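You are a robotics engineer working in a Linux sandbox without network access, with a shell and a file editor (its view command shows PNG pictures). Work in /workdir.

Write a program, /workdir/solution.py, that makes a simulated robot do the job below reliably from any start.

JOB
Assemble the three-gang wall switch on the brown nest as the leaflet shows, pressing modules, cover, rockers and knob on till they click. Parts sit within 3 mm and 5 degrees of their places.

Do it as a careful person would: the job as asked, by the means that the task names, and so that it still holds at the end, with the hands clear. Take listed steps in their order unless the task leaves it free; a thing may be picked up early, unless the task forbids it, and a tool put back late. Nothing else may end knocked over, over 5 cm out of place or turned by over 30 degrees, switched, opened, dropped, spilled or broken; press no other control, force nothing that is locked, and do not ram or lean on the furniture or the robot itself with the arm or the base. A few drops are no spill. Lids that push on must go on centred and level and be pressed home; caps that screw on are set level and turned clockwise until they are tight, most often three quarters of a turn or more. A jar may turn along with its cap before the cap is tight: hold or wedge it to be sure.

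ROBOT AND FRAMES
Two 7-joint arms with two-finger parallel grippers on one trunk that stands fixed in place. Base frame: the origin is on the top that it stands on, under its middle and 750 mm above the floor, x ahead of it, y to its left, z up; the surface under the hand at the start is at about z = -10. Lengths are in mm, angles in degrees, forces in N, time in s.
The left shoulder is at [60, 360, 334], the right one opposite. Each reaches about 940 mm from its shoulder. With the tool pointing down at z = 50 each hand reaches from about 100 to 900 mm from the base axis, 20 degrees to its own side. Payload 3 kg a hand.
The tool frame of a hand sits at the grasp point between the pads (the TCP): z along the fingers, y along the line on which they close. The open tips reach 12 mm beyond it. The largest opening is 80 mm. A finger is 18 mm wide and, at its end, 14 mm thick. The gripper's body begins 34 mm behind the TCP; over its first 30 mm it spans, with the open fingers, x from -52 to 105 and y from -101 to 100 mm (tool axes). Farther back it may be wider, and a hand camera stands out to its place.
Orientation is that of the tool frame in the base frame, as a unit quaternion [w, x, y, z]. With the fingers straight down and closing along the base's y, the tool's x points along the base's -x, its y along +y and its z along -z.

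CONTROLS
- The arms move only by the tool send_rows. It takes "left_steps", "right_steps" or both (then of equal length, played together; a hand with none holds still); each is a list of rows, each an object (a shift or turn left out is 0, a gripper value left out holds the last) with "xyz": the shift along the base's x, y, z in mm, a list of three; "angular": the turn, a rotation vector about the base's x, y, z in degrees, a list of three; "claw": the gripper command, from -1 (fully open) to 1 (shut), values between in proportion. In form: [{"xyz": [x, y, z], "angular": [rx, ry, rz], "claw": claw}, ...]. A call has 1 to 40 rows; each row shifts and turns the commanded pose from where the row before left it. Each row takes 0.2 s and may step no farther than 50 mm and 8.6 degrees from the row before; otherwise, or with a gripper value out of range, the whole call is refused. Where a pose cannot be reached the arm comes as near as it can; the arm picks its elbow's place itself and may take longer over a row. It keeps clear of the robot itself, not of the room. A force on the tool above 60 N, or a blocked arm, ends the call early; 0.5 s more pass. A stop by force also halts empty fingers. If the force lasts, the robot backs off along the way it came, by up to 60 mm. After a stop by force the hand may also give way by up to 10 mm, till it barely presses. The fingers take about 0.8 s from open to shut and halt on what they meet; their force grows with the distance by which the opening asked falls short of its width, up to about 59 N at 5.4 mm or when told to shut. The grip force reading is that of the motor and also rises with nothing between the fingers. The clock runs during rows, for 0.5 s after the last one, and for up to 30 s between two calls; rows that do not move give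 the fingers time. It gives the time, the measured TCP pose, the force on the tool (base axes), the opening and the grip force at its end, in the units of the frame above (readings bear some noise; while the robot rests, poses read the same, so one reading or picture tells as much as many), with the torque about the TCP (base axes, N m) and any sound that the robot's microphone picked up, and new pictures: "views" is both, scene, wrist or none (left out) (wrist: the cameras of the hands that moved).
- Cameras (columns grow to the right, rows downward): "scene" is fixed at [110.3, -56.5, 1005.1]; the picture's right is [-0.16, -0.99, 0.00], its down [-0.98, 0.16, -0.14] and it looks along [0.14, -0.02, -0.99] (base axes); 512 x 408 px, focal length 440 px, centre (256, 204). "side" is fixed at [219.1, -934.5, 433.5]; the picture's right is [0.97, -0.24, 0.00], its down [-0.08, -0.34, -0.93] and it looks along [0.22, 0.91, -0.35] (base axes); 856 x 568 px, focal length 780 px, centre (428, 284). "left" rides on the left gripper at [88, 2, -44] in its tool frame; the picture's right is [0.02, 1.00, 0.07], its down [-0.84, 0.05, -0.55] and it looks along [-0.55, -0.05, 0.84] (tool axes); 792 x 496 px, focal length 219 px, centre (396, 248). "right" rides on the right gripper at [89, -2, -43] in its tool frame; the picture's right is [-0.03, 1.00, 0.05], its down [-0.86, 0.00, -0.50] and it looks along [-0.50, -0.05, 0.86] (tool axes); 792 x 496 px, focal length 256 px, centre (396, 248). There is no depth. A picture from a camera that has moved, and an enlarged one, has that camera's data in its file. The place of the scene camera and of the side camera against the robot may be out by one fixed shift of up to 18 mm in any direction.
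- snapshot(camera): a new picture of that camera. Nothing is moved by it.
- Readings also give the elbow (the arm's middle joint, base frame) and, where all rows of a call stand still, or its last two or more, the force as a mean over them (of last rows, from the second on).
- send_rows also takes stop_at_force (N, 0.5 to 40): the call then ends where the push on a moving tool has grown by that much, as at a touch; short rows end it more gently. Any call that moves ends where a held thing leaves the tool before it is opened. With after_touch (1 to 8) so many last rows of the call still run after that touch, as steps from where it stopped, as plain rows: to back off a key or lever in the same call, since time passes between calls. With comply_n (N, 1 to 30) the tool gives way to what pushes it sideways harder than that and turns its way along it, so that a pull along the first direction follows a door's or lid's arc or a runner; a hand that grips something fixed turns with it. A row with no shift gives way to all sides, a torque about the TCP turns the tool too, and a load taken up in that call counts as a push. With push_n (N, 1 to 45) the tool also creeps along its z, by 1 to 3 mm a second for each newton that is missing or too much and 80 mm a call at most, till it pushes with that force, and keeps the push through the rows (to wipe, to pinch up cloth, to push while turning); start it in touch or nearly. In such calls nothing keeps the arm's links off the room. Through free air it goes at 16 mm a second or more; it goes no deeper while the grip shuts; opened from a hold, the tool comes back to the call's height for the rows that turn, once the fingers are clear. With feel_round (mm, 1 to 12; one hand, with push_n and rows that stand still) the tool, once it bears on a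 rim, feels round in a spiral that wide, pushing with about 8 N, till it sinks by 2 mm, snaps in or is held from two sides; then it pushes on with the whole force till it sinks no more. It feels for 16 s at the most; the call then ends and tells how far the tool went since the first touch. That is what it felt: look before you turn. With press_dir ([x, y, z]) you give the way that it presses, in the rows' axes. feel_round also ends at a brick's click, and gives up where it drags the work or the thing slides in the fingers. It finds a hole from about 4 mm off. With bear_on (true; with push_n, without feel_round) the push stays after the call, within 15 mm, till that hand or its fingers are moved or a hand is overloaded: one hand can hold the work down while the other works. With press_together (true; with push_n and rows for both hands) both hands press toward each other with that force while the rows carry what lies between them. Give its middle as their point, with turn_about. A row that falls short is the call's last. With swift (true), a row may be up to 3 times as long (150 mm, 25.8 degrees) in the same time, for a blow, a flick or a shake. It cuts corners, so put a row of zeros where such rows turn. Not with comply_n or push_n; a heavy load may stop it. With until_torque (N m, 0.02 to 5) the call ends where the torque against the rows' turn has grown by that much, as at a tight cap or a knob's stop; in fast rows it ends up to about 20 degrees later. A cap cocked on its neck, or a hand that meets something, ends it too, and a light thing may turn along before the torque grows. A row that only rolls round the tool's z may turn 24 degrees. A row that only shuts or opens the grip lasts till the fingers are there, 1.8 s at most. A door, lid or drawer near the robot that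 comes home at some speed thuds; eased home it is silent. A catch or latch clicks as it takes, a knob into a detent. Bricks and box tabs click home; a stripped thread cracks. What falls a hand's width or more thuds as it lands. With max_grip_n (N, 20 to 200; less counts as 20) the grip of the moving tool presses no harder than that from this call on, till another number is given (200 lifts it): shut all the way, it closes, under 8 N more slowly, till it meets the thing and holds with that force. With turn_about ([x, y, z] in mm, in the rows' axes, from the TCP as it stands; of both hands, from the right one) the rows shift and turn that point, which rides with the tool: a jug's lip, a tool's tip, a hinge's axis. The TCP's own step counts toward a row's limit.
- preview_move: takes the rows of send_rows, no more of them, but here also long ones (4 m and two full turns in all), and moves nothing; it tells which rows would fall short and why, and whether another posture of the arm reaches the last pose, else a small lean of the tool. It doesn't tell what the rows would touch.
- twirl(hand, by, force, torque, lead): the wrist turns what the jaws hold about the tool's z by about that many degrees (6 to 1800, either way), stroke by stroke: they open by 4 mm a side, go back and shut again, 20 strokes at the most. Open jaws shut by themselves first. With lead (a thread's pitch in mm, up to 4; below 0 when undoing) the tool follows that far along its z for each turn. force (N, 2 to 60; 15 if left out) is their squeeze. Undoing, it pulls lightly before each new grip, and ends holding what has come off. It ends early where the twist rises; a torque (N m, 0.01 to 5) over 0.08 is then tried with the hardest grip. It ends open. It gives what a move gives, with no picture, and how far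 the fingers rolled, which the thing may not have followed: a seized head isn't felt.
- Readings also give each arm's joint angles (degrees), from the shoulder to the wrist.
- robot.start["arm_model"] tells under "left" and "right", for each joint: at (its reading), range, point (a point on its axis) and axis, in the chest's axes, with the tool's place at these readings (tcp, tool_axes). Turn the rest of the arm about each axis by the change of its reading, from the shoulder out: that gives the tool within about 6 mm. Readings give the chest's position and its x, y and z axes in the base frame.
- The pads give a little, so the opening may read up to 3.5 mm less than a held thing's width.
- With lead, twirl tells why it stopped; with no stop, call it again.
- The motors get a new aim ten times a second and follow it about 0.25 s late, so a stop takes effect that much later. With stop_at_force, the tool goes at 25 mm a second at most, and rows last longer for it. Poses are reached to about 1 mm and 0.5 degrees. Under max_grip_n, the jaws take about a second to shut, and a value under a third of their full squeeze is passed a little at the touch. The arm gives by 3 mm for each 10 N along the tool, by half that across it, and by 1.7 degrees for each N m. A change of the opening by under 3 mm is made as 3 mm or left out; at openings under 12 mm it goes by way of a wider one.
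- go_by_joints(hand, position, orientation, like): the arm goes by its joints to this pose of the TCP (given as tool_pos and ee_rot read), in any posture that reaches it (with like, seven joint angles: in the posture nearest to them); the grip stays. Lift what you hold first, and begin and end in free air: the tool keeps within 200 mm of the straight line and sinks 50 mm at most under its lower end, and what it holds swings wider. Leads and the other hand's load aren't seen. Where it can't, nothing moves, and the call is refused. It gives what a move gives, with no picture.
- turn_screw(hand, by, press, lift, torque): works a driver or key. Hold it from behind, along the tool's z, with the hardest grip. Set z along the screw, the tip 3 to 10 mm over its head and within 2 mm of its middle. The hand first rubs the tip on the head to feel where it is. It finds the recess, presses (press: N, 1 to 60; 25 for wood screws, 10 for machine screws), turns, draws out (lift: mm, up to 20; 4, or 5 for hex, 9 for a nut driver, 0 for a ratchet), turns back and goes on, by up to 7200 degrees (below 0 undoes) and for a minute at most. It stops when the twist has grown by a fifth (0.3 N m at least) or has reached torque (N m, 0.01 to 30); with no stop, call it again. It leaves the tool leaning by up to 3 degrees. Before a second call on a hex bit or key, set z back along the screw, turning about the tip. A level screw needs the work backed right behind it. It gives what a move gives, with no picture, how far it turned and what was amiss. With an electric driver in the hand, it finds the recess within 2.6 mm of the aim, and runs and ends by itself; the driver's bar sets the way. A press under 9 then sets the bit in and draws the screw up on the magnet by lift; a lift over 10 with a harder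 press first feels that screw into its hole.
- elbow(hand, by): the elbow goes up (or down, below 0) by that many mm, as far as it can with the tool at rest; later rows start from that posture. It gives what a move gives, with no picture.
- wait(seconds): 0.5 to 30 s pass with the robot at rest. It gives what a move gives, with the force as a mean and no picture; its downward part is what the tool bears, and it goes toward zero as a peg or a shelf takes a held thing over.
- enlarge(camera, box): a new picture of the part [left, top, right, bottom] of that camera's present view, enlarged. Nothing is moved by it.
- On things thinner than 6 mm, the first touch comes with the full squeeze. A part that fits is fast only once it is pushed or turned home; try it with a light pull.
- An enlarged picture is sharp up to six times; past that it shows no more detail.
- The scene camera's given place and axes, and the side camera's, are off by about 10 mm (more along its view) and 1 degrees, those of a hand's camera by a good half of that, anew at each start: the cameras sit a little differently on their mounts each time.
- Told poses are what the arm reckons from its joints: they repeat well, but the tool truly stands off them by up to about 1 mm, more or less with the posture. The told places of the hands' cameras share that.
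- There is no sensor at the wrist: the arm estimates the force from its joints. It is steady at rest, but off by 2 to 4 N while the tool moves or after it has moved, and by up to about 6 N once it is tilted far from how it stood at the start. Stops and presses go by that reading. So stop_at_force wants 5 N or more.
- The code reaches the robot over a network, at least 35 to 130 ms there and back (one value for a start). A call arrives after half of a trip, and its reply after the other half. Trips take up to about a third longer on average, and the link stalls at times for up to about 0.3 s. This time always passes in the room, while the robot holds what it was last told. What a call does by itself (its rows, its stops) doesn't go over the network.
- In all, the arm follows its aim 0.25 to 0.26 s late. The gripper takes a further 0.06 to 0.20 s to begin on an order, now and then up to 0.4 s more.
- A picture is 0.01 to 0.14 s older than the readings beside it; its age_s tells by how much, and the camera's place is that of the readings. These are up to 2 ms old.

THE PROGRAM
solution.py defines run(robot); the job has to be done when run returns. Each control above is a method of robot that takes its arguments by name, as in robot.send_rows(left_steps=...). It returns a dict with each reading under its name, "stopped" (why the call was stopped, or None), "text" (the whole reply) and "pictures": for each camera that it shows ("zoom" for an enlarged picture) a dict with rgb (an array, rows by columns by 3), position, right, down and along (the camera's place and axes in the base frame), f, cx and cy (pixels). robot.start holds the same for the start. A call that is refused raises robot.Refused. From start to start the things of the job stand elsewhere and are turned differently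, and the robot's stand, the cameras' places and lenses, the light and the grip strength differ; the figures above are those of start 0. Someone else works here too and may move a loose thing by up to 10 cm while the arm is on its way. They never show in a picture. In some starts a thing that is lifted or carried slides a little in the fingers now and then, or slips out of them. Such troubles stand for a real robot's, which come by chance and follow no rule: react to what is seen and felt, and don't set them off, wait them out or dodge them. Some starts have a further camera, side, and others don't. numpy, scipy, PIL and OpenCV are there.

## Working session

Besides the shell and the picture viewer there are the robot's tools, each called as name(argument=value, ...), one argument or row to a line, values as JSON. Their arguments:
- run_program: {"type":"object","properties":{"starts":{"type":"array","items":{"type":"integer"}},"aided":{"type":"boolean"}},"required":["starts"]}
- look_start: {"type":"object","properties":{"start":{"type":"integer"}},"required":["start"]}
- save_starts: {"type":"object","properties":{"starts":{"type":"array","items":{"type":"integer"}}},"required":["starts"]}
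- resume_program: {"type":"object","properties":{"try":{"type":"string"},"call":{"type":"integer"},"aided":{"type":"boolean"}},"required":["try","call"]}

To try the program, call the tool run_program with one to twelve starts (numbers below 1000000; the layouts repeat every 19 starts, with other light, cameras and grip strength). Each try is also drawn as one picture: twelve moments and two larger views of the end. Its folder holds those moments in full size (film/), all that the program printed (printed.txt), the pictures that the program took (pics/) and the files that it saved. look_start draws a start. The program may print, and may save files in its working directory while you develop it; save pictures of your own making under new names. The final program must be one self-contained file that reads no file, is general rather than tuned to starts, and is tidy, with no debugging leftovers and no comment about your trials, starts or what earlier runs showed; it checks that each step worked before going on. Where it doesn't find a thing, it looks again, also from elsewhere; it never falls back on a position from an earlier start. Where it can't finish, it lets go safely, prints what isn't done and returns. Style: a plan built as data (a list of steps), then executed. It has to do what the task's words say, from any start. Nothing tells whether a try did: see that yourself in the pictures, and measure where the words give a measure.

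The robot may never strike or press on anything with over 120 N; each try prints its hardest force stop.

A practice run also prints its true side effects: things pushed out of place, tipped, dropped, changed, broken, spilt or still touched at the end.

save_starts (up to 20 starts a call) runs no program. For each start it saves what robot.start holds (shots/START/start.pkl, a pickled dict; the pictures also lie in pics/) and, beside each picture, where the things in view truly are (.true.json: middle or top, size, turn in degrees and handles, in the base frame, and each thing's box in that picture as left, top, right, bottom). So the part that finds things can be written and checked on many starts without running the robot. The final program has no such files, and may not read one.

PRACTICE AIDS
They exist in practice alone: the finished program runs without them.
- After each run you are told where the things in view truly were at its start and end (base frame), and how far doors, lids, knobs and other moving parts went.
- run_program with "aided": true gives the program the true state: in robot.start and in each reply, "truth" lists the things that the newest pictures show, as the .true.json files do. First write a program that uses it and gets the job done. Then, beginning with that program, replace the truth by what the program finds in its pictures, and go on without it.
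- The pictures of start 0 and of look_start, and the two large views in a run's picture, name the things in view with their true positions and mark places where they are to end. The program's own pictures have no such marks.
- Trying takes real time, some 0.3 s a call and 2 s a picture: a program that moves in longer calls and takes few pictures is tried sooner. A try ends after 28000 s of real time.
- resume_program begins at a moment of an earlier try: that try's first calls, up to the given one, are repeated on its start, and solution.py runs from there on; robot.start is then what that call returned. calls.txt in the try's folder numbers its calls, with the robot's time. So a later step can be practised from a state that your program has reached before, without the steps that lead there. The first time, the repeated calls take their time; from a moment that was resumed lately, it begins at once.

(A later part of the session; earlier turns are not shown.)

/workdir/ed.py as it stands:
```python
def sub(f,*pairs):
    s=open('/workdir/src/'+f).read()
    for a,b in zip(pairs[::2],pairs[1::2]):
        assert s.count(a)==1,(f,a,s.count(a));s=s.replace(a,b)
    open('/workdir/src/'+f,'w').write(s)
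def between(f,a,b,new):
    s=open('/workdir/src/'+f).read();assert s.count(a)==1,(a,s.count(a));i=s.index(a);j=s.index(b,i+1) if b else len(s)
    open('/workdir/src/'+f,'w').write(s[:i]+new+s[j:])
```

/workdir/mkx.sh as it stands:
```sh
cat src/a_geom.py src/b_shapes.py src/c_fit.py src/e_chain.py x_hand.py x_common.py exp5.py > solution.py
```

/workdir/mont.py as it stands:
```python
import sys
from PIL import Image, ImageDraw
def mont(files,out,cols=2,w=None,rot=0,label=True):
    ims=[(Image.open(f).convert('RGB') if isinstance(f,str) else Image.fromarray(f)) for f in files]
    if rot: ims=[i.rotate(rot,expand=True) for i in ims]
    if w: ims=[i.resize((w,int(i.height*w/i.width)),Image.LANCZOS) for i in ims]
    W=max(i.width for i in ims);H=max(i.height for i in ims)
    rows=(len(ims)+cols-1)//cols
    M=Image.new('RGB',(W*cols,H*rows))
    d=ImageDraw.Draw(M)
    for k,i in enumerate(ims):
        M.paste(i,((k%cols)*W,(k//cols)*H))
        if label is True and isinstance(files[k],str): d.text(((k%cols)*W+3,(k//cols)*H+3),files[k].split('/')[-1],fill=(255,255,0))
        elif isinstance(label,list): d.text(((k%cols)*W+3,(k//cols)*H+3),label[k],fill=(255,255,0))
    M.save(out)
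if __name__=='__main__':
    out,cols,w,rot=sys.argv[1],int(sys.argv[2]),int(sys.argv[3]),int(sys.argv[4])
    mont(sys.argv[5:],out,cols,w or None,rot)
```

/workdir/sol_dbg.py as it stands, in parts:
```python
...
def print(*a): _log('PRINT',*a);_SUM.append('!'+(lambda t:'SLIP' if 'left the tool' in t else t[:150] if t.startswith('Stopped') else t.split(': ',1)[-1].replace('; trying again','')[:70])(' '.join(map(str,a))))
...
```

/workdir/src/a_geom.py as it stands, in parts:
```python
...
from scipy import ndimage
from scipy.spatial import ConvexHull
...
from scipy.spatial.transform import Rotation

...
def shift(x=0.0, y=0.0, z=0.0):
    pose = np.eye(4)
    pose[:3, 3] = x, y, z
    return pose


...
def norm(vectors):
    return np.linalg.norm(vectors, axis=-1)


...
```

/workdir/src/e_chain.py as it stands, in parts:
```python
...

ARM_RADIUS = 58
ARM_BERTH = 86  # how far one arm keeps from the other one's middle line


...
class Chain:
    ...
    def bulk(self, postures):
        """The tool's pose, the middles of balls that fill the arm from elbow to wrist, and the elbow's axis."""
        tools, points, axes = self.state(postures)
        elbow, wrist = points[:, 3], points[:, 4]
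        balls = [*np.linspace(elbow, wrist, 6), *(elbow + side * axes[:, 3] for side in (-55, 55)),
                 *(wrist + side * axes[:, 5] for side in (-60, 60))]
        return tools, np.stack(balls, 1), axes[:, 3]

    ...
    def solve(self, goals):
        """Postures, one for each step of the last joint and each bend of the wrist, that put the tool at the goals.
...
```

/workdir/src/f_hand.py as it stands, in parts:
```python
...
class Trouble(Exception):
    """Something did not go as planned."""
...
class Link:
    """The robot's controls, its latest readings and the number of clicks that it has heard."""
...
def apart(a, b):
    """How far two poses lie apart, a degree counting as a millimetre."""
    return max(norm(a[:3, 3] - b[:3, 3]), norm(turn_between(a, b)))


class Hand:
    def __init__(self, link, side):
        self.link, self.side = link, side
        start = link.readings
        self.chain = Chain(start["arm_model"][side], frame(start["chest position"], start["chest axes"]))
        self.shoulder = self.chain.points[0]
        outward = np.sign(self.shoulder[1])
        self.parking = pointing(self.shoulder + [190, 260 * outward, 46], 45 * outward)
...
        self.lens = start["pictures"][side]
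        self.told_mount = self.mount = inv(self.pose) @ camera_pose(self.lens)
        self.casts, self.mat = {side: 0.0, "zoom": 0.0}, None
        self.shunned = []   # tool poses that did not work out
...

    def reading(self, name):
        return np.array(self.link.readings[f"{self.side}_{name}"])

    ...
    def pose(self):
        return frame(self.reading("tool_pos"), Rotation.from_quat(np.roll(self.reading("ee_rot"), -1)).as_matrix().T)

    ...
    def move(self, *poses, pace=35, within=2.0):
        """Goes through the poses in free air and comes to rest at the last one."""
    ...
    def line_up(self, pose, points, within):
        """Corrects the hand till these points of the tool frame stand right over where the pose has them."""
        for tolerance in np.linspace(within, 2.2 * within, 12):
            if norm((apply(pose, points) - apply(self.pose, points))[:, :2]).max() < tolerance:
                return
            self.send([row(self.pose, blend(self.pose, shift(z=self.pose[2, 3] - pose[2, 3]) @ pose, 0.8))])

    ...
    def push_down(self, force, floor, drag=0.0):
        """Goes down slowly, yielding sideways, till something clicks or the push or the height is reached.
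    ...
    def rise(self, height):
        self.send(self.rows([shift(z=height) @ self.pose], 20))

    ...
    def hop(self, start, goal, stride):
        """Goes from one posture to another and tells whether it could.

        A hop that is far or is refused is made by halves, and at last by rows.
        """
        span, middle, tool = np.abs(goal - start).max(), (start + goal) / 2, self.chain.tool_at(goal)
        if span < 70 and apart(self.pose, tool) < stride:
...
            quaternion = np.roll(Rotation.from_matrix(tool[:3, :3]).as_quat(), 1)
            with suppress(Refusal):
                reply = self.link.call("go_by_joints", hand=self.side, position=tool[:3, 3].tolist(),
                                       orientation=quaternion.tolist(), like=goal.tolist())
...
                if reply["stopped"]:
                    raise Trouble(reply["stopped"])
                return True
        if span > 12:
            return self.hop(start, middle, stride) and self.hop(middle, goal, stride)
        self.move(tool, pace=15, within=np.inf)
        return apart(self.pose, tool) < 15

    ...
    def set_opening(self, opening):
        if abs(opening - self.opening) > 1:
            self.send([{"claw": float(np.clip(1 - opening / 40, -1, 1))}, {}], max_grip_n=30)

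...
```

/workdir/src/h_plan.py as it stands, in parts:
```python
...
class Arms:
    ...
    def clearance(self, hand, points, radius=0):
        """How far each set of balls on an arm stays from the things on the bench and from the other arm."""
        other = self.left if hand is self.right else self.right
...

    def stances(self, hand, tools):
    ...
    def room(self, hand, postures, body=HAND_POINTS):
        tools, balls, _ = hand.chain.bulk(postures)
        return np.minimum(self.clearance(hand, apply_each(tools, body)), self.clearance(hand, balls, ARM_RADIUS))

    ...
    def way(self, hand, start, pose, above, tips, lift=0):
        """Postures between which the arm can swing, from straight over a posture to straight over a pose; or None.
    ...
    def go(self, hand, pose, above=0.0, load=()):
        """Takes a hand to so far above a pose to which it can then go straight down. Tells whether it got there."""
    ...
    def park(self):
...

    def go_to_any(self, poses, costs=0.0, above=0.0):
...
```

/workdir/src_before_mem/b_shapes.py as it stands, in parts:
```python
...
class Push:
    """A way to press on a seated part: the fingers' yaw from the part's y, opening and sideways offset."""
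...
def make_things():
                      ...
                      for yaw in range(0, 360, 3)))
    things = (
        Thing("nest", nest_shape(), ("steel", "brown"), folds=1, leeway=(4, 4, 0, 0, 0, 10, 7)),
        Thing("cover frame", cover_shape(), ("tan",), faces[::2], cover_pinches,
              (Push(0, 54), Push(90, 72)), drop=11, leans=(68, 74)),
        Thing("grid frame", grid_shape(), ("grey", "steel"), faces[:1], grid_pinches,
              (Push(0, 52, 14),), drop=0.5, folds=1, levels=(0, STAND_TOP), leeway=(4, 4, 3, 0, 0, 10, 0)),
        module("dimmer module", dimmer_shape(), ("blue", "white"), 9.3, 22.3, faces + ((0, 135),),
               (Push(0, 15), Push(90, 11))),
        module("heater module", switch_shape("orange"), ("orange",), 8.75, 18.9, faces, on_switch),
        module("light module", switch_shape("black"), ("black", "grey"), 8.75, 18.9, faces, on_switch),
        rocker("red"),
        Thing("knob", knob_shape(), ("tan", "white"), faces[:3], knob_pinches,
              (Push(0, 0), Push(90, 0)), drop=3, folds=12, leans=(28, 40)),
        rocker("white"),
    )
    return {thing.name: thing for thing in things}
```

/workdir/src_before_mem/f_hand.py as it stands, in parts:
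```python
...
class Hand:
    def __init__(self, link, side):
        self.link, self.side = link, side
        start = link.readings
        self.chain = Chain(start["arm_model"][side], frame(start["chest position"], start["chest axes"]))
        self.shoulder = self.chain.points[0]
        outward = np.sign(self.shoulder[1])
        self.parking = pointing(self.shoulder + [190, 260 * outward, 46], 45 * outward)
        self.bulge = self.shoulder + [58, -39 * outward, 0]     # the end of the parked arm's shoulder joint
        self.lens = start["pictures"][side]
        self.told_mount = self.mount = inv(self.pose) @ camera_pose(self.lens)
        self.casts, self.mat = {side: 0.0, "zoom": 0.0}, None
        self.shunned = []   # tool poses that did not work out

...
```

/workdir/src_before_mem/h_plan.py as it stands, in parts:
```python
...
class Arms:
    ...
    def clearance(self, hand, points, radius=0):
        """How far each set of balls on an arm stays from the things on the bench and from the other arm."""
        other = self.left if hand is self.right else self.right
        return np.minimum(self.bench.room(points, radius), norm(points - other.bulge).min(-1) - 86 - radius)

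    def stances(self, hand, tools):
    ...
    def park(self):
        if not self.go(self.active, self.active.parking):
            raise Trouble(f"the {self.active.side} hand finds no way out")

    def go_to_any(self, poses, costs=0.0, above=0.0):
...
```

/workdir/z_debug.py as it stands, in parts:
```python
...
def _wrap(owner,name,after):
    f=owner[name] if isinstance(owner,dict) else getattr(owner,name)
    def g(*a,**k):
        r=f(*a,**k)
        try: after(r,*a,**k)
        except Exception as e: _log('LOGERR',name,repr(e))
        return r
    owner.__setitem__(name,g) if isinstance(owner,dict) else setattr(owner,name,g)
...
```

```bash
cd /workdir && cat > e1.py <<'E'
from ed import *
sub('a_geom.py','''from scipy.spatial import ConvexHull
''','''from scipy.spatial import ConvexHull
from scipy.spatial.distance import cdist
''')
sub('f_hand.py','''        self.bulge = self.shoulder + [58, -39 * outward, 0]     # the end of the parked arm's shoulder joint
''','''        postures, _ = self.chain.solve(self.parking[None])
        balls = self.chain.bulk(postures)[1][np.abs(postures[:, 2]).argmin()]
        self.parked_arm = np.vstack([balls, self.shoulder + [58, -39 * outward, 0]])    # with the shoulder joint's end
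''','''        self.shunned = []   # tool poses that did not work out
''','''        self.shunned = []   # tool poses that did not work out
        self.trail = []     # the postures from which the arm has swung
''','''        if span < 70 and apart(self.pose, tool) < stride:
''','''        if span < 70 and apart(self.pose, tool) < stride:
            here = self.reading("joint angles")
''','''                                       orientation=quaternion.tolist(), like=goal.tolist())
''','''                                       orientation=quaternion.tolist(), like=goal.tolist())
                self.trail.append(here)
''')
sub('h_plan.py','''        return np.minimum(self.bench.room(points, radius), norm(points - other.bulge).min(-1) - 86 - radius)
''','''        gaps = cdist(other.parked_arm, points.reshape(-1, 3)).min(0).reshape(points.shape[:-1]).min(-1)
        return np.minimum(self.bench.room(points, radius), gaps - ARM_BERTH - radius)
''','''        if not self.go(self.active, self.active.parking):
            raise Trouble(f"the {self.active.side} hand finds no way out")
''','''        """Takes the working hand out of the way. If it is hemmed in, it first goes back the way it came."""
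        hand, trail = self.active, self.active.trail[-4:]
        while not self.go(hand, hand.parking):
            if not trail:
                raise Trouble(f"the {hand.side} hand finds no way out")
            hand.hop(hand.reading("joint angles"), trail.pop(), 300)
''')
sub('e_chain.py','ARM_RADIUS = 58\n','ARM_RADIUS = 58\nARM_BERTH = 86  # how far one arm keeps from the other one\'s middle line\n')
E
python3 e1.py; grep -n bulge src/*.py sim.py; awk 'length>120{print FILENAME":"FNR}' src/*.py
python3 - <<'E'
L=[l.split() for l in open('/workdir/runs/069_start95010/calls.txt') if l[0].isdigit()]
n=0
for i,l in enumerate(L):
    if l[3]=='send_rows': n+=1
    else:
        if n>=10 and l[3]=='enlarge': print(n,[(L[k][0],round(float(L[k][1])-float(L[k-1][1]),1)) for k in range(i-4,i)])
        n=0
E
sh mk.sh; cp solution.py sol_dbg.py; grep -n "solution\|src/" sim.py | head -3
```

```text
11 [('140', 1.4), ('141', 1.5), ('142', 1.2), ('143', 1.1)]
11 [('208', 1.5), ('209', 1.5), ('210', 1.6), ('211', 1.1)]
19 [('230', 1.5), ('231', 1.4), ('232', 1.7), ('233', 1.3)]
13 [('299', 1.5), ('300', 1.4), ('301', 1.7), ('302', 1.0)]
21 [('326', 1.4), ('327', 1.5), ('328', 1.4), ('329', 1.4)]
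23 [('381', 1.4), ('382', 1.5), ('383', 1.2), ('384', 1.0)]
19 [('403', 1.4), ('404', 1.5), ('405', 1.5), ('406', 1.2)]
14 [('438', 1.4), ('439', 1.5), ('440', 1.8), ('441', 1.0)]
14 [('455', 1.4), ('456', 1.4), ('457', 1.5), ('458', 1.2)]
17 [('517', 1.4), ('518', 1.5), ('519', 1.2), ('520', 1.0)]
16 [('536', 1.4), ('537', 1.5), ('538', 1.4), ('539', 1.2)]
14 [('581', 1.4), ('582', 1.5), ('583', 1.2), ('584', 1.1)]
15 [('599', 1.4), ('600', 1.4), ('601', 1.5), ('602', 1.2)]
18 [('654', 1.4), ('655', 1.5), ('656', 1.6), ('657', 1.1)]
18 [('675', 1.4), ('676', 1.5), ('677', 1.4), ('678', 1.2)]
```

```bash
cd /workdir && cat > solution.py <<'E'
def run(robot):
    print(robot.start.get("stopped"), robot.start.get("heard"), robot.start["right_tool_pos"], robot.start["left_tool_pos"])
E
(OMP_NUM_THREADS=1 python3 sim.py > sim_out.txt 2>&1 &) ; head -12 sim.py | cut -c1-160
```

```text
"""kinematic stand-in for planner tests"""
from dev import *
import json
NAMES={'grid frame':'grid frame','light switch module':'light module','dimmer module':'dimmer module','heater switch module':'heater module','cover frame':'cove
def truth(s):
    T={}
    for f in glob.glob(f'/workdir/shots/{s}/pics/*true*'):
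        for t in json.load(open(f))['things'] or []: T[(t['name'],tuple(t['centre']))]=t
    return list(T.values())
class FakeRobot:
    class Refused(Exception): pass
    def __init__(s,start):
```

resume_program(
  try="069_start95010",
  call=232,
)

```text
start 95010: the program ran to its end; ended at 289 s after 0 calls; force stops 1, the hardest at 94 N; side effects: ms dimmer is still touched; picture: runs/071_start95010/film.png
truly, at the start (base frame, mm): grid frame middle [261.0, 87.0, 8.0], turned -92.0 degrees; heater switch module middle [406.0, -258.0, 4.0], turned -28.0 degrees; dimmer module middle [288.0, -179.0, 4.0], turned 41.0 degrees; light switch module middle [241.0, -71.0, 4.0], turned 96.0 degrees; cover frame middle [168.0, 20.0, -1.0], turned -130.0 degrees; white rocker middle [366.0, -421.0, -2.0], turned 62.0 degrees; red rocker middle [290.0, -350.0, -2.0], turned -8.0 degrees; dimmer knob middle [121.0, -151.0, 0.0], turned -142.0 degrees; switch leaflet middle [568.0, -142.0, 132.0], turned -96.0 degrees; boxed wall switch middle [642.0, -512.0, 90.0], turned -148.0 degrees; boxed wall switch middle [643.0, -514.0, 51.0], turned -151.0 degrees; boxed wall switch middle [644.0, -515.0, 13.0], turned -154.0 degrees; switch bench bin middle [600.0, 278.0, 24.0], turned -89.0 degrees
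truly, at the end (base frame, mm): grid frame middle [314.0, -85.0, 29.0], turned -93.0 degrees; heater switch module middle [406.0, -258.0, 4.0], turned -28.0 degrees; dimmer module middle [315.0, -85.0, 32.0], turned 87.0 degrees; light switch module middle [241.0, -71.0, 4.0], turned 96.0 degrees; cover frame middle [168.0, 20.0, -1.0], turned -130.0 degrees; white rocker middle [366.0, -421.0, -2.0], turned 62.0 degrees; red rocker middle [290.0, -350.0, -2.0], turned -8.0 degrees; dimmer knob middle [121.0, -151.0, 0.0], turned -142.0 degrees; switch leaflet middle [568.0, -142.0, 132.0], turned -96.0 degrees
stopped in row 4 (right hand): the force on the tool passed its limit at 94 N (the readings are from after the stop); the commanded pose is now the measured one snap [314.6, -85.7, 53.1] [249.5, 620.2, 380.2]
```

```bash
cd /workdir && grep -n -A7 "^FINGER\|^def finger" src/b_shapes.py | cut -c1-150 | head -24; cat > z_snap.py <<'E'

def run(robot):
    robot.start['pictures']=robot.snapshot(camera='right')['pictures']
    link=Link(robot);h=Hand(link,'right');z=h.pose[2,3];out=[]
    call=link.call
    def c(*a,**k):
        r=call(*a,**k);out.append('%.1f:%.0f'%(r['right_tool_pos'][2],r['right_ft_force'][2])+(' '+r['stopped'][50:85] if r['stopped'] else ''));return r
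    h.rise(12);h.set_opening(OPEN)
    over=h.pose.copy();over[:3,3]=314.6,-85.5,z+4;over=over@shift(y=ASIDE)
    h.move(over);h.line_up(over,[(0,0,0)],0.5);link.call=c
    h.push_down(49,45);print(OPEN,ASIDE,*out[-7:],link.clicks);h.rise(30)
E
cat > snap.sh <<'E'
(cat src/*.py z_snap.py; echo "OPEN,ASIDE=$1,$2") > solution.py
E
sh snap.sh 15 0
```

```text
10:def finger_shape():
11-    """The finger on the tool's +y side, at an opening of zero."""
12-    def layer(half_width, inner, outer):
13-        corner = [(half_width - 4.12 * (1 - np.cos(a)), 11.94 - 4.12 * (1 - np.sin(a)))
14-                  for a in np.linspace(0, np.pi / 2, 5)]
15-        return [[side * x, y, z] for x, z in corner + [(half_width, -5.53)]
16-                for side in (-1, 1) for y in (inner, outer)]
17-    shank = [[side * x, y, z] for side in (-1, 1) for x, y, z in
--
96:FINGER = finger_shape()
97-KNUCKLE = Shape([box((-11, 11), (2, 27), (-37, -24))])
98-PALM_BOXES = (((-20, 20), (-101, 101), (-45, -34)), ((-30, 30), (-102, 102), (-100, -45)),
99-              ((-52, -26), (-13, 13), (-92, -48)))
100-PALM = Shape([box(*spans) for spans in PALM_BOXES])
101-CAMERA_BOXES = (((72, 105), (-20, 20), (-87, -55)), ((35, 66), (-7, 7), (-110, -79)))
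102-HAND_POINTS = np.vstack([*map(skin, PALM_BOXES + CAMERA_BOXES), *(circle(96, z) for z in range(-260, -99, 32))])
103-EASEL = Shape([Convex(outline(424, 196, 0, at=(0, 96)) + outline(424, 8, 5, at=(0, 3))
```

resume_program(
  try="069_start95010",
  call=226,
)

```text
start 95010: the program ran to its end; ended at 300 s after 16 calls; force stops 0; side effects: the hand isn't clear of ms dimmer; picture: runs/072_start95010/film.png
truly, at the start (base frame, mm): grid frame middle [261.0, 87.0, 8.0], turned -92.0 degrees; heater switch module middle [406.0, -258.0, 4.0], turned -28.0 degrees; dimmer module middle [288.0, -179.0, 4.0], turned 41.0 degrees; light switch module middle [241.0, -71.0, 4.0], turned 96.0 degrees; cover frame middle [168.0, 20.0, -1.0], turned -130.0 degrees; white rocker middle [366.0, -421.0, -2.0], turned 62.0 degrees; red rocker middle [290.0, -350.0, -2.0], turned -8.0 degrees; dimmer knob middle [121.0, -151.0, 0.0], turned -142.0 degrees; switch leaflet middle [568.0, -142.0, 132.0], turned -96.0 degrees; boxed wall switch middle [642.0, -512.0, 90.0], turned -148.0 degrees; boxed wall switch middle [643.0, -514.0, 51.0], turned -151.0 degrees; boxed wall switch middle [644.0, -515.0, 13.0], turned -154.0 degrees; switch bench bin middle [600.0, 278.0, 24.0], turned -89.0 degrees
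truly, at the end (base frame, mm): grid frame middle [314.0, -85.0, 29.0], turned -93.0 degrees; heater switch module middle [406.0, -258.0, 4.0], turned -28.0 degrees; dimmer module middle [314.0, -85.0, 32.0], turned 87.0 degrees; light switch module middle [241.0, -71.0, 4.0], turned 96.0 degrees; cover frame middle [168.0, 20.0, -1.0], turned -130.0 degrees; white rocker middle [366.0, -421.0, -2.0], turned 62.0 degrees; red rocker middle [290.0, -350.0, -2.0], turned -8.0 degrees; dimmer knob middle [121.0, -151.0, 0.0], turned -142.0 degrees; switch leaflet middle [568.0, -142.0, 132.0], turned -96.0 degrees
15 0 58.7:7 58.7:12 58.2:18 57.9:21 57.7:26 57.2:30 53.0:22 1
```

```bash
cd /workdir && sed -n 17,22p src/b_shapes.py; cat > z_snap.py <<'E'

def run(robot):
    robot.start['pictures']=robot.snapshot(camera='right')['pictures']
    link=Link(robot);h=Hand(link,'right');out=[]
    call=link.call
    def c(*a,**k):
        r=call(*a,**k);out.append((r['right_tool_pos'][2],r['right_ft_force'][2]));return r
    link.call=c;base=h.pose.copy();base[:3,3]=314.6,-85.5,57
    for opening,aside in((15,0),(30,0),(38,0),(41,0),(50,15)):
        h.rise(22);h.set_opening(opening)
        over=base@shift(y=aside)
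        h.move(shift(z=18)@over);h.move(over,pace=8);h.line_up(over,[(0,0,0)],0.4);out.clear()
        h.push_down(38,49);a=np.array([o for o in out if o[1]>5])
        print(opening,aside,len(a),a[[0,-1]].tolist() if len(a) else '','mm per 10 N: %.2f'%(-10*np.polyfit(a[:,1],a[:,0],1)[0]) if len(a)>2 else '')
    h.rise(60)
E
cat src/*.py z_snap.py > solution.py
```

```text
    shank = [[side * x, y, z] for side in (-1, 1) for x, y, z in
             ((9.03, 7.99, -6), (9.03, 15.6, -6), (10.37, 18.24, -24), (10.37, 26.11, -24))]
    vee = ((-2.28, -0.03), (2.28, -0.03), (0, 1.51))
    grooves = [Convex([[u, y, z] for u, y in vee for z in (-5.53, 11.94)]),
               Convex([[x, y, 3.3 + u] for u, y in vee for x in (-8.71, 8.71)])]
    return Shape([Convex(layer(8.71, -0.03, 9.46), "black"), Convex(layer(8.77, 9.46, 14.36), "white"),
```

resume_program(
  try="069_start95010",
  call=232,
)

```text
start 95010: the program ran to its end; ended at 392 s after 78 calls; force stops 1, the hardest at 94 N; side effects: none; picture: runs/073_start95010/film.png
truly, at the start (base frame, mm): grid frame middle [261.0, 87.0, 8.0], turned -92.0 degrees; heater switch module middle [406.0, -258.0, 4.0], turned -28.0 degrees; dimmer module middle [288.0, -179.0, 4.0], turned 41.0 degrees; light switch module middle [241.0, -71.0, 4.0], turned 96.0 degrees; cover frame middle [168.0, 20.0, -1.0], turned -130.0 degrees; white rocker middle [366.0, -421.0, -2.0], turned 62.0 degrees; red rocker middle [290.0, -350.0, -2.0], turned -8.0 degrees; dimmer knob middle [121.0, -151.0, 0.0], turned -142.0 degrees; switch leaflet middle [568.0, -142.0, 132.0], turned -96.0 degrees; boxed wall switch middle [642.0, -512.0, 90.0], turned -148.0 degrees; boxed wall switch middle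 [643.0, -514.0, 51.0], turned -151.0 degrees; boxed wall switch middle [644.0, -515.0, 13.0], turned -154.0 degrees; switch bench bin middle [600.0, 278.0, 24.0], turned -89.0 degrees
truly, at the end (base frame, mm): grid frame middle [314.0, -85.0, 29.0], turned -92.0 degrees; heater switch module middle [406.0, -258.0, 4.0], turned -28.0 degrees; dimmer module middle [314.0, -85.0, 32.0], turned 88.0 degrees; light switch module middle [241.0, -71.0, 4.0], turned 96.0 degrees; cover frame middle [168.0, 20.0, -1.0], turned -130.0 degrees; white rocker middle [366.0, -421.0, -2.0], turned 62.0 degrees; red rocker middle [290.0, -350.0, -2.0], turned -8.0 degrees; dimmer knob middle [121.0, -151.0, 0.0], turned -142.0 degrees; switch leaflet middle [568.0, -142.0, 132.0], turned -96.0 degrees
15 0 6 [[53.0, 8.6], [52.9, 38.1]] mm per 10 N: 0.04
30 0 7 [[53.3, 7.2], [53.2, 41.0]] mm per 10 N: 0.03
38 0 6 [[53.0, 8.7], [52.8, 39.9]] mm per 10 N: 0.06
41 0 7 [[52.9, 7.2], [52.6, 39.7]] mm per 10 N: 0.09
50 15 9 [[53.0, 5.4], [51.9, 39.8]] mm per 10 N: 0.34
```

```bash
cd /workdir && head -5 dev.py | cut -c1-150; cut -c1-170 sim_out.txt
```

```text
import glob, pickle, sys, time
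for _f in sorted(glob.glob('/workdir/src/*.py')): exec(compile(open(_f).read(),_f,'exec'))
from mont import mont
np.set_printoptions(precision=2,suppress=True,linewidth=200)
def toolpose(read,h):
0 gri:R2 dim:R~8,R4[8s] hea:R~8,R4[6s] lig:R~10,R3[6s] cov:L2 red:L1 whi:L1 kno:L3 shun1 hops64
1 gri:R2 dim:R~9,R4 hea:R~10,L3 lig:R4 cov:R2 red:L1 whi:L2 kno:L1 shun1 hops70
2 gri:R2 dim:R4 hea:L3 lig:L~9,R3[6s] cov:R2 red:L1 whi:L1 kno:L0 shun0 hops66
3 gri:R2 dim:L~6,L3[9s] hea:L3 lig:R3 cov:R2 red:R3 whi:R1 kno:L1 shun6 hops78
4 gri:R1 dim:R5 hea:R4 lig:L~9,R3[6s] cov:R2 red:L1 whi:L1 kno:L1 shun0 hops74
5 gri:R1 dim:R~6,R4[12s] hea:L6 lig:R4 cov:R2 red:R2 whi:R2 kno:R2 shun0 hops74
6 gri:R1 dim:L3 hea:R8 lig:R4 cov:R2 red:L~4,L1[9s] whi:L1 kno:L0 shun1 hops89
7 gri:R2 dim:R4 hea:R~11,R4[6s] lig:R3 cov:R2 red:R2 whi:L2 kno:L1 shun4 hops84
8 gri:R2 dim:R4 hea:L3 lig:L~5,R3[13s] cov:R2 red:R1 whi:R1 kno:R0 shun0 hops62
9 gri:R2 dim:L5 hea:L3 lig:L~6,R3[7s] cov:R2 red:R1 whi:L1 kno:L0 shun1 hops70
10 gri:R2 dim:R~8,R3[8s] hea:L3 lig:L~7,R3[8s] cov:R2 red:L1 whi:R1 kno:L1 shun0 hops132
11 gri:R1 dim:R4 hea:L3 lig:L~7,R3[7s] cov:R2 red:R2 whi:L~8,L0[8s] kno:L0 shun0 hops85
12 gri:R2 dim:L3 hea:L4 lig:R4 cov:R2 red:L1 whi:L0 kno:L0 shun0 hops68
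13 gri:R1 dim:L4 hea:L5 lig:L6 cov:L2 red:L1 whi:L0 kno:L0 shun2 hops77
14 gri:L2 dim:R~23,R~8,L1[23s] hea:L~25,R~12,L6[41s] lig:L~25,L~19,L4[24s] cov:L3 red:R~7,L6[20s] whi:R~7,L2[11s] kno:R21[29s] shun1 hops236
15 gri:R1 dim:R4 hea:L3 lig:L~8,R3 cov:R2 red:R1 whi:R1 kno:L0 shun0 hops111
16 gri:R2 dim:L4 hea:L3 lig:L~7,R3 cov:R2 red:R5 whi:L1 kno:L0 shun0 hops87
17 gri:R2 dim:L5 hea:L3 lig:R6 cov:R2 red:R1 whi:R2 kno:R1 shun0 hops70
18 gri:R2 dim:R~7,R3 hea:R4 lig:R4 cov:R2 red:L1 whi:L1 kno:L0 shun0 hops73
```

```bash
cd /workdir && cat > e1.py <<'E'
from ed import *
sub('b_shapes.py','''               (Push(0, 15), Push(90, 11))),
''','''               (Push(0, 41), Push(90, 11))),    # the pads' edges on its ends cushion the snap
''')
E
python3 e1.py; cat > z_blind.py <<'E'

def _blind(r,h,*a): h.parked_arm=h.parked_arm[-1:]
_wrap(Hand,'__init__',_blind)
E
cat src/*.py z_debug.py z_blind.py > solution.py
```

```text
(no output)
```

run_program(
  starts=[57004],
)

```text
start 57004: the program ran to its end; ended at 1017 s after 777 calls; force stops 0; side effects: none; picture: runs/074_start57004/film.png
truly, at the start (base frame, mm): grid frame middle [267.0, 53.0, 14.0], turned -85.0 degrees; light switch module middle [86.0, -87.0, 10.0], turned -115.0 degrees; dimmer module middle [365.0, -9.0, 10.0], turned 1.0 degrees; heater switch module middle [379.0, -259.0, 10.0], turned 87.0 degrees; cover frame middle [387.0, 90.0, 4.0], turned 50.0 degrees; white rocker middle [434.0, -110.0, 4.0], turned -143.0 degrees; red rocker middle [178.0, -157.0, 4.0], turned 137.0 degrees; dimmer knob middle [299.0, -391.0, 6.0], turned 168.0 degrees; boxed wall switch middle [701.0, -418.0, 90.0], turned -140.0 degrees; boxed wall switch middle [702.0, -420.0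, 54.0], turned -143.0 degrees; switch leaflet middle [629.0, -59.0, 132.0], turned -90.0 degrees; boxed wall switch middle [703.0, -422.0, 17.0], turned -146.0 degrees; switch bench bin middle [561.0, 278.0, 29.0], turned -140.0 degrees
truly, at the end (base frame, mm): grid frame middle [342.0, -111.0, 35.0], turned -85.0 degrees; light switch module middle [340.0, -88.0, 33.0], turned 95.0 degrees; dimmer module middle [342.0, -110.0, 38.0], turned 95.0 degrees; heater switch module middle [344.0, -133.0, 33.0], turned -85.0 degrees; cover frame middle [342.0, -111.0, 39.0], turned 95.0 degrees; white rocker middle [340.0, -88.0, 46.0], turned -85.0 degrees; red rocker middle [344.0, -133.0, 46.0], turned 95.0 degrees; dimmer knob middle [342.0, -110.0, 54.0], turned 159.0 degrees
ldh wkr noswingx2 nogo table -0.6 size 0.971 noswingx2 nogo noswingx2 nogo noswingx2 nogo noswingx2 nogo noswingx2 nogo grid:R dimm:R snap5 !it is not where it was noswingx2 nogo noswingx2 nogo noswingx2 nogo noswingx2 nogo noswingx2 nogo noswingx2 nogo noswingx2 nogo noswingx2 nogo noswingx2 nogo noswingx2 nogo noswingx2 nogo noswingx2 nogo noswingx2 nogox4 red :L~ heat:L~ heat:L nogo !there is no way to carry it heat:L~ heat:R snap7 ligh:L~ ligh:R snap2 cove:R snap15 red :R snap15 whit:R snap24 knob:L snap38 341MB | 770 s
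```

```bash
cd /workdir && cat src/*.py > solution.py && cp solution.py final_v2.py && python3 -c "import ast;ast.parse(open('solution.py').read())" && awk 'length>120' solution.py | wc -l; md5sum solution.py; tail -4 solution.py
```

```text
0
bf3c8d4e8e00e3a8ff017ac9d31087cb  solution.py
        print(f"Stopped because {trouble}. Not fitted: {', '.join(left)}.")
    with suppress(Trouble):
        job.arms.park()
```

run_program(
  starts=[190004,209014,228010,247006,266001,285003,304005],
)

```text
start 190004: the program ran to its end; ended at 896 s after 729 calls; force stops 0; side effects: none; picture: runs/075_start190004/film.png
truly, at the start (base frame, mm): grid frame middle [267.0, 53.0, 14.0], turned -85.0 degrees; light switch module middle [86.0, -87.0, 10.0], turned -115.0 degrees; dimmer module middle [365.0, -9.0, 10.0], turned 1.0 degrees; heater switch module middle [379.0, -259.0, 10.0], turned 87.0 degrees; cover frame middle [387.0, 90.0, 4.0], turned 50.0 degrees; white rocker middle [434.0, -110.0, 4.0], turned -143.0 degrees; red rocker middle [178.0, -157.0, 4.0], turned 137.0 degrees; dimmer knob middle [299.0, -391.0, 6.0], turned 168.0 degrees; boxed wall switch middle [701.0, -418.0, 90.0], turned -140.0 degrees; switch bench bin middle [561.0, 278.0, 29.0], turned -140.0 degrees; switch leaflet middle [629.0, -59.0, 132.0], turned -90.0 degrees; boxed wall switch middle [702.0, -420.0, 54.0], turned -143.0 degrees; boxed wall switch middle [703.0, -422.0, 17.0], turned -146.0 degrees
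truly, at the end (base frame, mm): grid frame middle [342.0, -110.0, 35.0], turned -85.0 degrees; light switch module middle [340.0, -88.0, 33.0], turned 96.0 degrees; dimmer module middle [343.0, -111.0, 38.0], turned 95.0 degrees; heater switch module middle [345.0, -133.0, 33.0], turned 95.0 degrees; cover frame middle [342.0, -110.0, 39.0], turned 95.0 degrees; white rocker middle [340.0, -88.0, 46.0], turned -84.0 degrees; red rocker middle [345.0, -133.0, 46.0], turned 95.0 degrees; dimmer knob middle [343.0, -111.0, 54.0], turned 160.0 degrees
heater module: stopped in row 11 (right hand): the held thing left the tool; the commanded pose is now the measured one; trying again
heater module: there is no way to carry it; trying again
heater module: stopped (right hand): the held thing left the tool; the commanded pose is now the measured one; trying again

start 209014: the program ran to its end; ended at 1336 s after 945 calls; force stops 0; side effects: none; picture: runs/075_start209014/film.png
truly, at the start (base frame, mm): grid frame middle [252.0, -121.0, 13.0], turned -96.0 degrees; light switch module middle [212.0, -237.0, 9.0], turned -31.0 degrees; dimmer module middle [365.0, -656.0, 9.0], turned -161.0 degrees; heater switch module middle [151.0, -248.0, 9.0], turned -72.0 degrees; cover frame middle [113.0, -145.0, 4.0], turned 3.0 degrees; white rocker middle [117.0, -494.0, 3.0], turned -118.0 degrees; red rocker middle [162.0, -645.0, 3.0], turned -83.0 degrees; dimmer knob middle [159.0, -398.0, 5.0], turned 67.0 degrees; switch bench bin middle [614.0, 93.0, 28.0], turned -73.0 degrees; boxed wall switch middle [528.0, -678.0, 97.0], turned -120.0 degrees; boxed wall switch middle [530.0, -679.0, 58.0], turned -123.0 degrees; switch leaflet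 middle [439.0, -354.0, 128.0], turned -105.0 degrees; switch bench bin middle [632.0, 299.0, 28.0], turned -96.0 degrees; boxed wall switch middle [531.0, -680.0, 18.0], turned -126.0 degrees
truly, at the end (base frame, mm): grid frame middle [293.0, -296.0, 34.0], turned -96.0 degrees; light switch module middle [296.0, -274.0, 32.0], turned -96.0 degrees; dimmer module middle [294.0, -296.0, 37.0], turned 84.0 degrees; heater switch module middle [291.0, -318.0, 32.0], turned -96.0 degrees; cover frame middle [293.0, -296.0, 38.0], turned 84.0 degrees; white rocker middle [296.0, -274.0, 45.0], turned 84.0 degrees; red rocker middle [291.0, -318.0, 45.0], turned -97.0 degrees; dimmer knob middle [294.0, -296.0, 53.0], turned -150.0 degrees; boxed wall switch middle [528.0, -678.0, 97.0], turned -120.0 degrees; boxed wall switch middle [530.0, -679.0, 58.0], turned -123.0 degrees; switch leaflet middle [439.0, -354.0, 128.0], turned -105.0 degrees
dimmer module: there is no way to carry it; trying again
dimmer module: there is no way to carry it; trying again
red rocker: stopped (left hand): the held thing left the tool; the commanded pose is now the measured one; trying again

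start 228010: the program ran to its end; ended at 956 s after 721 calls; force stops 0; side effects: none; picture: runs/075_start228010/film.png
truly, at the start (base frame, mm): grid frame middle [261.0, 87.0, 8.0], turned -92.0 degrees; heater switch module middle [406.0, -258.0, 4.0], turned -28.0 degrees; dimmer module middle [288.0, -179.0, 4.0], turned 41.0 degrees; light switch module middle [241.0, -71.0, 4.0], turned 96.0 degrees; cover frame middle [168.0, 20.0, -1.0], turned -130.0 degrees; white rocker middle [366.0, -421.0, -2.0], turned 62.0 degrees; red rocker middle [290.0, -350.0, -2.0], turned -8.0 degrees; dimmer knob middle [121.0, -151.0, 0.0], turned -142.0 degrees; boxed wall switch middle [642.0, -512.0, 90.0], turned -148.0 degrees; boxed wall switch middle [643.0, -514.0, 51.0], turned -151.0 degrees; switch leaflet middle [568.0, -142.0, 132.0], turned -96.0 degrees; boxed wall switch middle [644.0, -515.0, 13.0], turned -154.0 degrees; switch bench bin middle [600.0, 278.0, 24.0], turned -89.0 degrees; strip leaflet middle [946.0, -131.0, 132.0], turned 81.0 degrees
truly, at the end (base frame, mm): grid frame middle [314.0, -85.0, 29.0], turned -92.0 degrees; heater switch module middle [315.0, -63.0, 27.0], turned 88.0 degrees; dimmer module middle [314.0, -85.0, 32.0], turned -92.0 degrees; light switch module middle [313.0, -107.0, 27.0], turned -93.0 degrees; cover frame middle [314.0, -85.0, 33.0], turned -92.0 degrees; white rocker middle [315.0, -63.0, 40.0], turned 87.0 degrees; red rocker middle [313.0, -107.0, 40.0], turned -93.0 degrees; dimmer knob middle [314.0, -85.0, 48.0], turned -149.0 degrees
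cover frame: stopped in row 3 (right hand): the held thing left the tool; the commanded pose is now the measured one; trying again
cover frame: no hand can grip it where it lies; trying again
cover frame: no hand can grip it where it lies; trying again

start 247006: the program ran to its end; ended at 1059 s after 805 calls; force stops 0; side effects: none; picture: runs/075_start247006/film.png
truly, at the start (base frame, mm): grid frame middle [207.0, 181.0, 5.0], turned -84.0 degrees; light switch module middle [180.0, -111.0, 1.0], turned -88.0 degrees; dimmer module middle [394.0, -204.0, 1.0], turned -23.0 degrees; heater switch module middle [249.0, -358.0, 1.0], turned 154.0 degrees; cover frame middle [356.0, 150.0, -4.0], turned -169.0 degrees; white rocker middle [307.0, -266.0, -5.0], turned 148.0 degrees; red rocker middle [79.0, -187.0, -5.0], turned 9.0 degrees; dimmer knob middle [172.0, 18.0, -3.0], turned -74.0 degrees; boxed wall switch middle [602.0, -418.0, 85.0], turned -112.0 degrees; switch leaflet middle [557.0, -55.0, 125.0], turned -93.0 degrees; boxed wall switch middle [604.0, -419.0, 47.0], turned -115.0 degrees; switch bench bin middle [606.0, 342.0, 20.0], turned -100.0 degrees; boxed wall switch middle [606.0, -420.0, 9.0], turned -118.0 degrees; strip bench bin middle [850.0, -377.0, 20.0], turned 106.0 degrees
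truly, at the end (base frame, mm): grid frame middle [274.0, 4.0, 26.0], turned -90.0 degrees; light switch module middle [274.0, 27.0, 25.0], turned -90.0 degrees; dimmer module middle [274.0, 4.0, 30.0], turned -90.0 degrees; heater switch module middle [274.0, -19.0, 25.0], turned 90.0 degrees; cover frame middle [274.0, 4.0, 30.0], turned -90.0 degrees; white rocker middle [274.0, 27.0, 39.0], turned 90.0 degrees; red rocker middle [274.0, -19.0, 39.0], turned -89.0 degrees; dimmer knob middle [274.0, 4.0, 46.0], turned -134.0 degrees
grid frame: stopped in row 3 (right hand): the held thing left the tool; the commanded pose is now the measured one; trying again
dimmer module: stopped in row 5 (left hand): the held thing left the tool; the commanded pose is now the measured one; trying again
dimmer module: stopped in row 6 (left hand): the held thing left the tool; the commanded pose is now the measured one; trying again
light module: stopped (right hand): the held thing left the tool; the commanded pose is now the measured one; trying again
red rocker: there is no way to carry it; trying again

start 266001: the program ran to its end; ended at 859 s after 686 calls; force stops 0; side effects: none; picture: runs/075_start266001/film.png
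truly, at the start (base frame, mm): grid frame middle [264.0, 208.0, 6.0], turned -87.0 degrees; light switch module middle [301.0, -232.0, 2.0], turned -170.0 degrees; dimmer module middle [531.0, -249.0, 2.0], turned 7.0 degrees; heater switch module middle [172.0, -296.0, 2.0], turned -30.0 degrees; cover frame middle [174.0, 33.0, -3.0], turned -50.0 degrees; white rocker middle [270.0, -68.0, -4.0], turned -19.0 degrees; red rocker middle [108.0, -131.0, -4.0], turned -78.0 degrees; dimmer knob middle [438.0, -195.0, -2.0], turned 125.0 degrees; switch leaflet middle [569.0, 30.0, 123.0], turned -89.0 degrees; boxed wall switch middle [691.0, -330.0, 90.0], turned -129.0 degrees; boxed wall switch middle [693.0, -331.0, 50.0], turned -132.0 degrees; boxed wall switch middle [695.0, -332.0, 11.0], turned -135.0 degrees; switch bench bin middle [605.0, 427.0, 22.0], turned -71.0 degrees
truly, at the end (base frame, mm): grid frame middle [334.0, 42.0, 26.0], turned -87.0 degrees; light switch module middle [333.0, 63.0, 24.0], turned 93.0 degrees; dimmer module middle [334.0, 42.0, 29.0], turned 93.0 degrees; heater switch module middle [335.0, 20.0, 24.0], turned -87.0 degrees; cover frame middle [334.0, 42.0, 29.0], turned -87.0 degrees; white rocker middle [333.0, 63.0, 37.0], turned 93.0 degrees; red rocker middle [335.0, 20.0, 37.0], turned -87.0 degrees; dimmer knob middle [334.0, 42.0, 44.0], turned 157.0 degrees
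dimmer module: stopped in row 2 (right hand): the held thing left the tool; the commanded pose is now the measured one; trying again
red rocker: stopped in row 3 (left hand): the held thing left the tool; the commanded pose is now the measured one; trying again

start 285003: the program ran to its end; ended at 794 s after 659 calls; force stops 0; side effects: none; picture: runs/075_start285003/film.png
truly, at the start (base frame, mm): grid frame middle [285.0, 180.0, 5.0], turned -89.0 degrees; light switch module middle [385.0, -210.0, 1.0], turned -162.0 degrees; dimmer module middle [267.0, -181.0, 1.0], turned 14.0 degrees; heater switch module middle [359.0, -117.0, 1.0], turned -12.0 degrees; cover frame middle [179.0, 111.0, -4.0], turned -116.0 degrees; white rocker middle [432.0, -143.0, -5.0], turned 162.0 degrees; red rocker middle [271.0, -374.0, -5.0], turned -48.0 degrees; dimmer knob middle [165.0, -208.0, -2.0], turned 32.0 degrees; switch leaflet middle [644.0, 2.0, 123.0], turned -86.0 degrees; boxed wall switch middle [676.0, -408.0, 93.0], turned -128.0 degrees; boxed wall switch middle [678.0, -410.0, 52.0], turned -131.0 degrees; boxed wall switch middle [679.0, -411.0, 11.0], turned -134.0 degrees; switch bench bin middle [623.0, 368.0, 21.0], turned -79.0 degrees
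truly, at the end (base frame, mm): grid frame middle [348.0, 10.0, 25.0], turned -89.0 degrees; light switch module middle [348.0, 32.0, 23.0], turned 92.0 degrees; dimmer module middle [348.0, 10.0, 28.0], turned -89.0 degrees; heater switch module middle [348.0, -11.0, 23.0], turned -89.0 degrees; cover frame middle [348.0, 10.0, 29.0], turned -89.0 degrees; white rocker middle [347.0, 32.0, 36.0], turned 92.0 degrees; red rocker middle [348.0, -11.0, 36.0], turned 91.0 degrees; dimmer knob middle [348.0, 10.0, 43.0], turned 21.0 degrees
red rocker: stopped in row 6 (right hand): the held thing left the tool; the commanded pose is now the measured one; trying again
white rocker: stopped in row 3 (right hand): the held thing left the tool; the commanded pose is now the measured one; trying again

start 304005: the program ran to its end; ended at 754 s after 604 calls; force stops 0; side effects: none; picture: runs/075_start304005/film.png
truly, at the start (base frame, mm): grid frame middle [282.0, 128.0, 14.0], turned -90.0 degrees; light switch module middle [359.0, -324.0, 9.0], turned -70.0 degrees; dimmer module middle [280.0, -135.0, 10.0], turned -158.0 degrees; heater switch module middle [233.0, -88.0, 9.0], turned -67.0 degrees; cover frame middle [469.0, 213.0, 4.0], turned 101.0 degrees; white rocker middle [464.0, -257.0, 3.0], turned 154.0 degrees; red rocker middle [449.0, -333.0, 3.0], turned 133.0 degrees; dimmer knob middle [494.0, -111.0, 6.0], turned -156.0 degrees; switch bench bin middle [626.0, 302.0, 29.0], turned -65.0 degrees; boxed wall switch middle [664.0, -467.0, 97.0], turned -72.0 degrees; switch leaflet middle [628.0, -110.0, 137.0], turned -91.0 degrees; boxed wall switch middle [666.0, -467.0, 58.0], turned -75.0 degrees; boxed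 wall switch middle [668.0, -466.0, 19.0], turned -78.0 degrees; switch bench bin middle [664.0, 572.0, 29.0], turned -65.0 degrees
truly, at the end (base frame, mm): grid frame middle [343.0, -42.0, 34.0], turned -90.0 degrees; light switch module middle [343.0, -20.0, 32.0], turned 90.0 degrees; dimmer module middle [343.0, -42.0, 37.0], turned 90.0 degrees; heater switch module middle [343.0, -64.0, 32.0], turned -90.0 degrees; cover frame middle [343.0, -42.0, 38.0], turned 90.0 degrees; white rocker middle [343.0, -20.0, 45.0], turned -90.0 degrees; red rocker middle [343.0, -64.0, 45.0], turned 90.0 degrees; dimmer knob middle [343.0, -42.0, 53.0], turned -149.0 degrees
```

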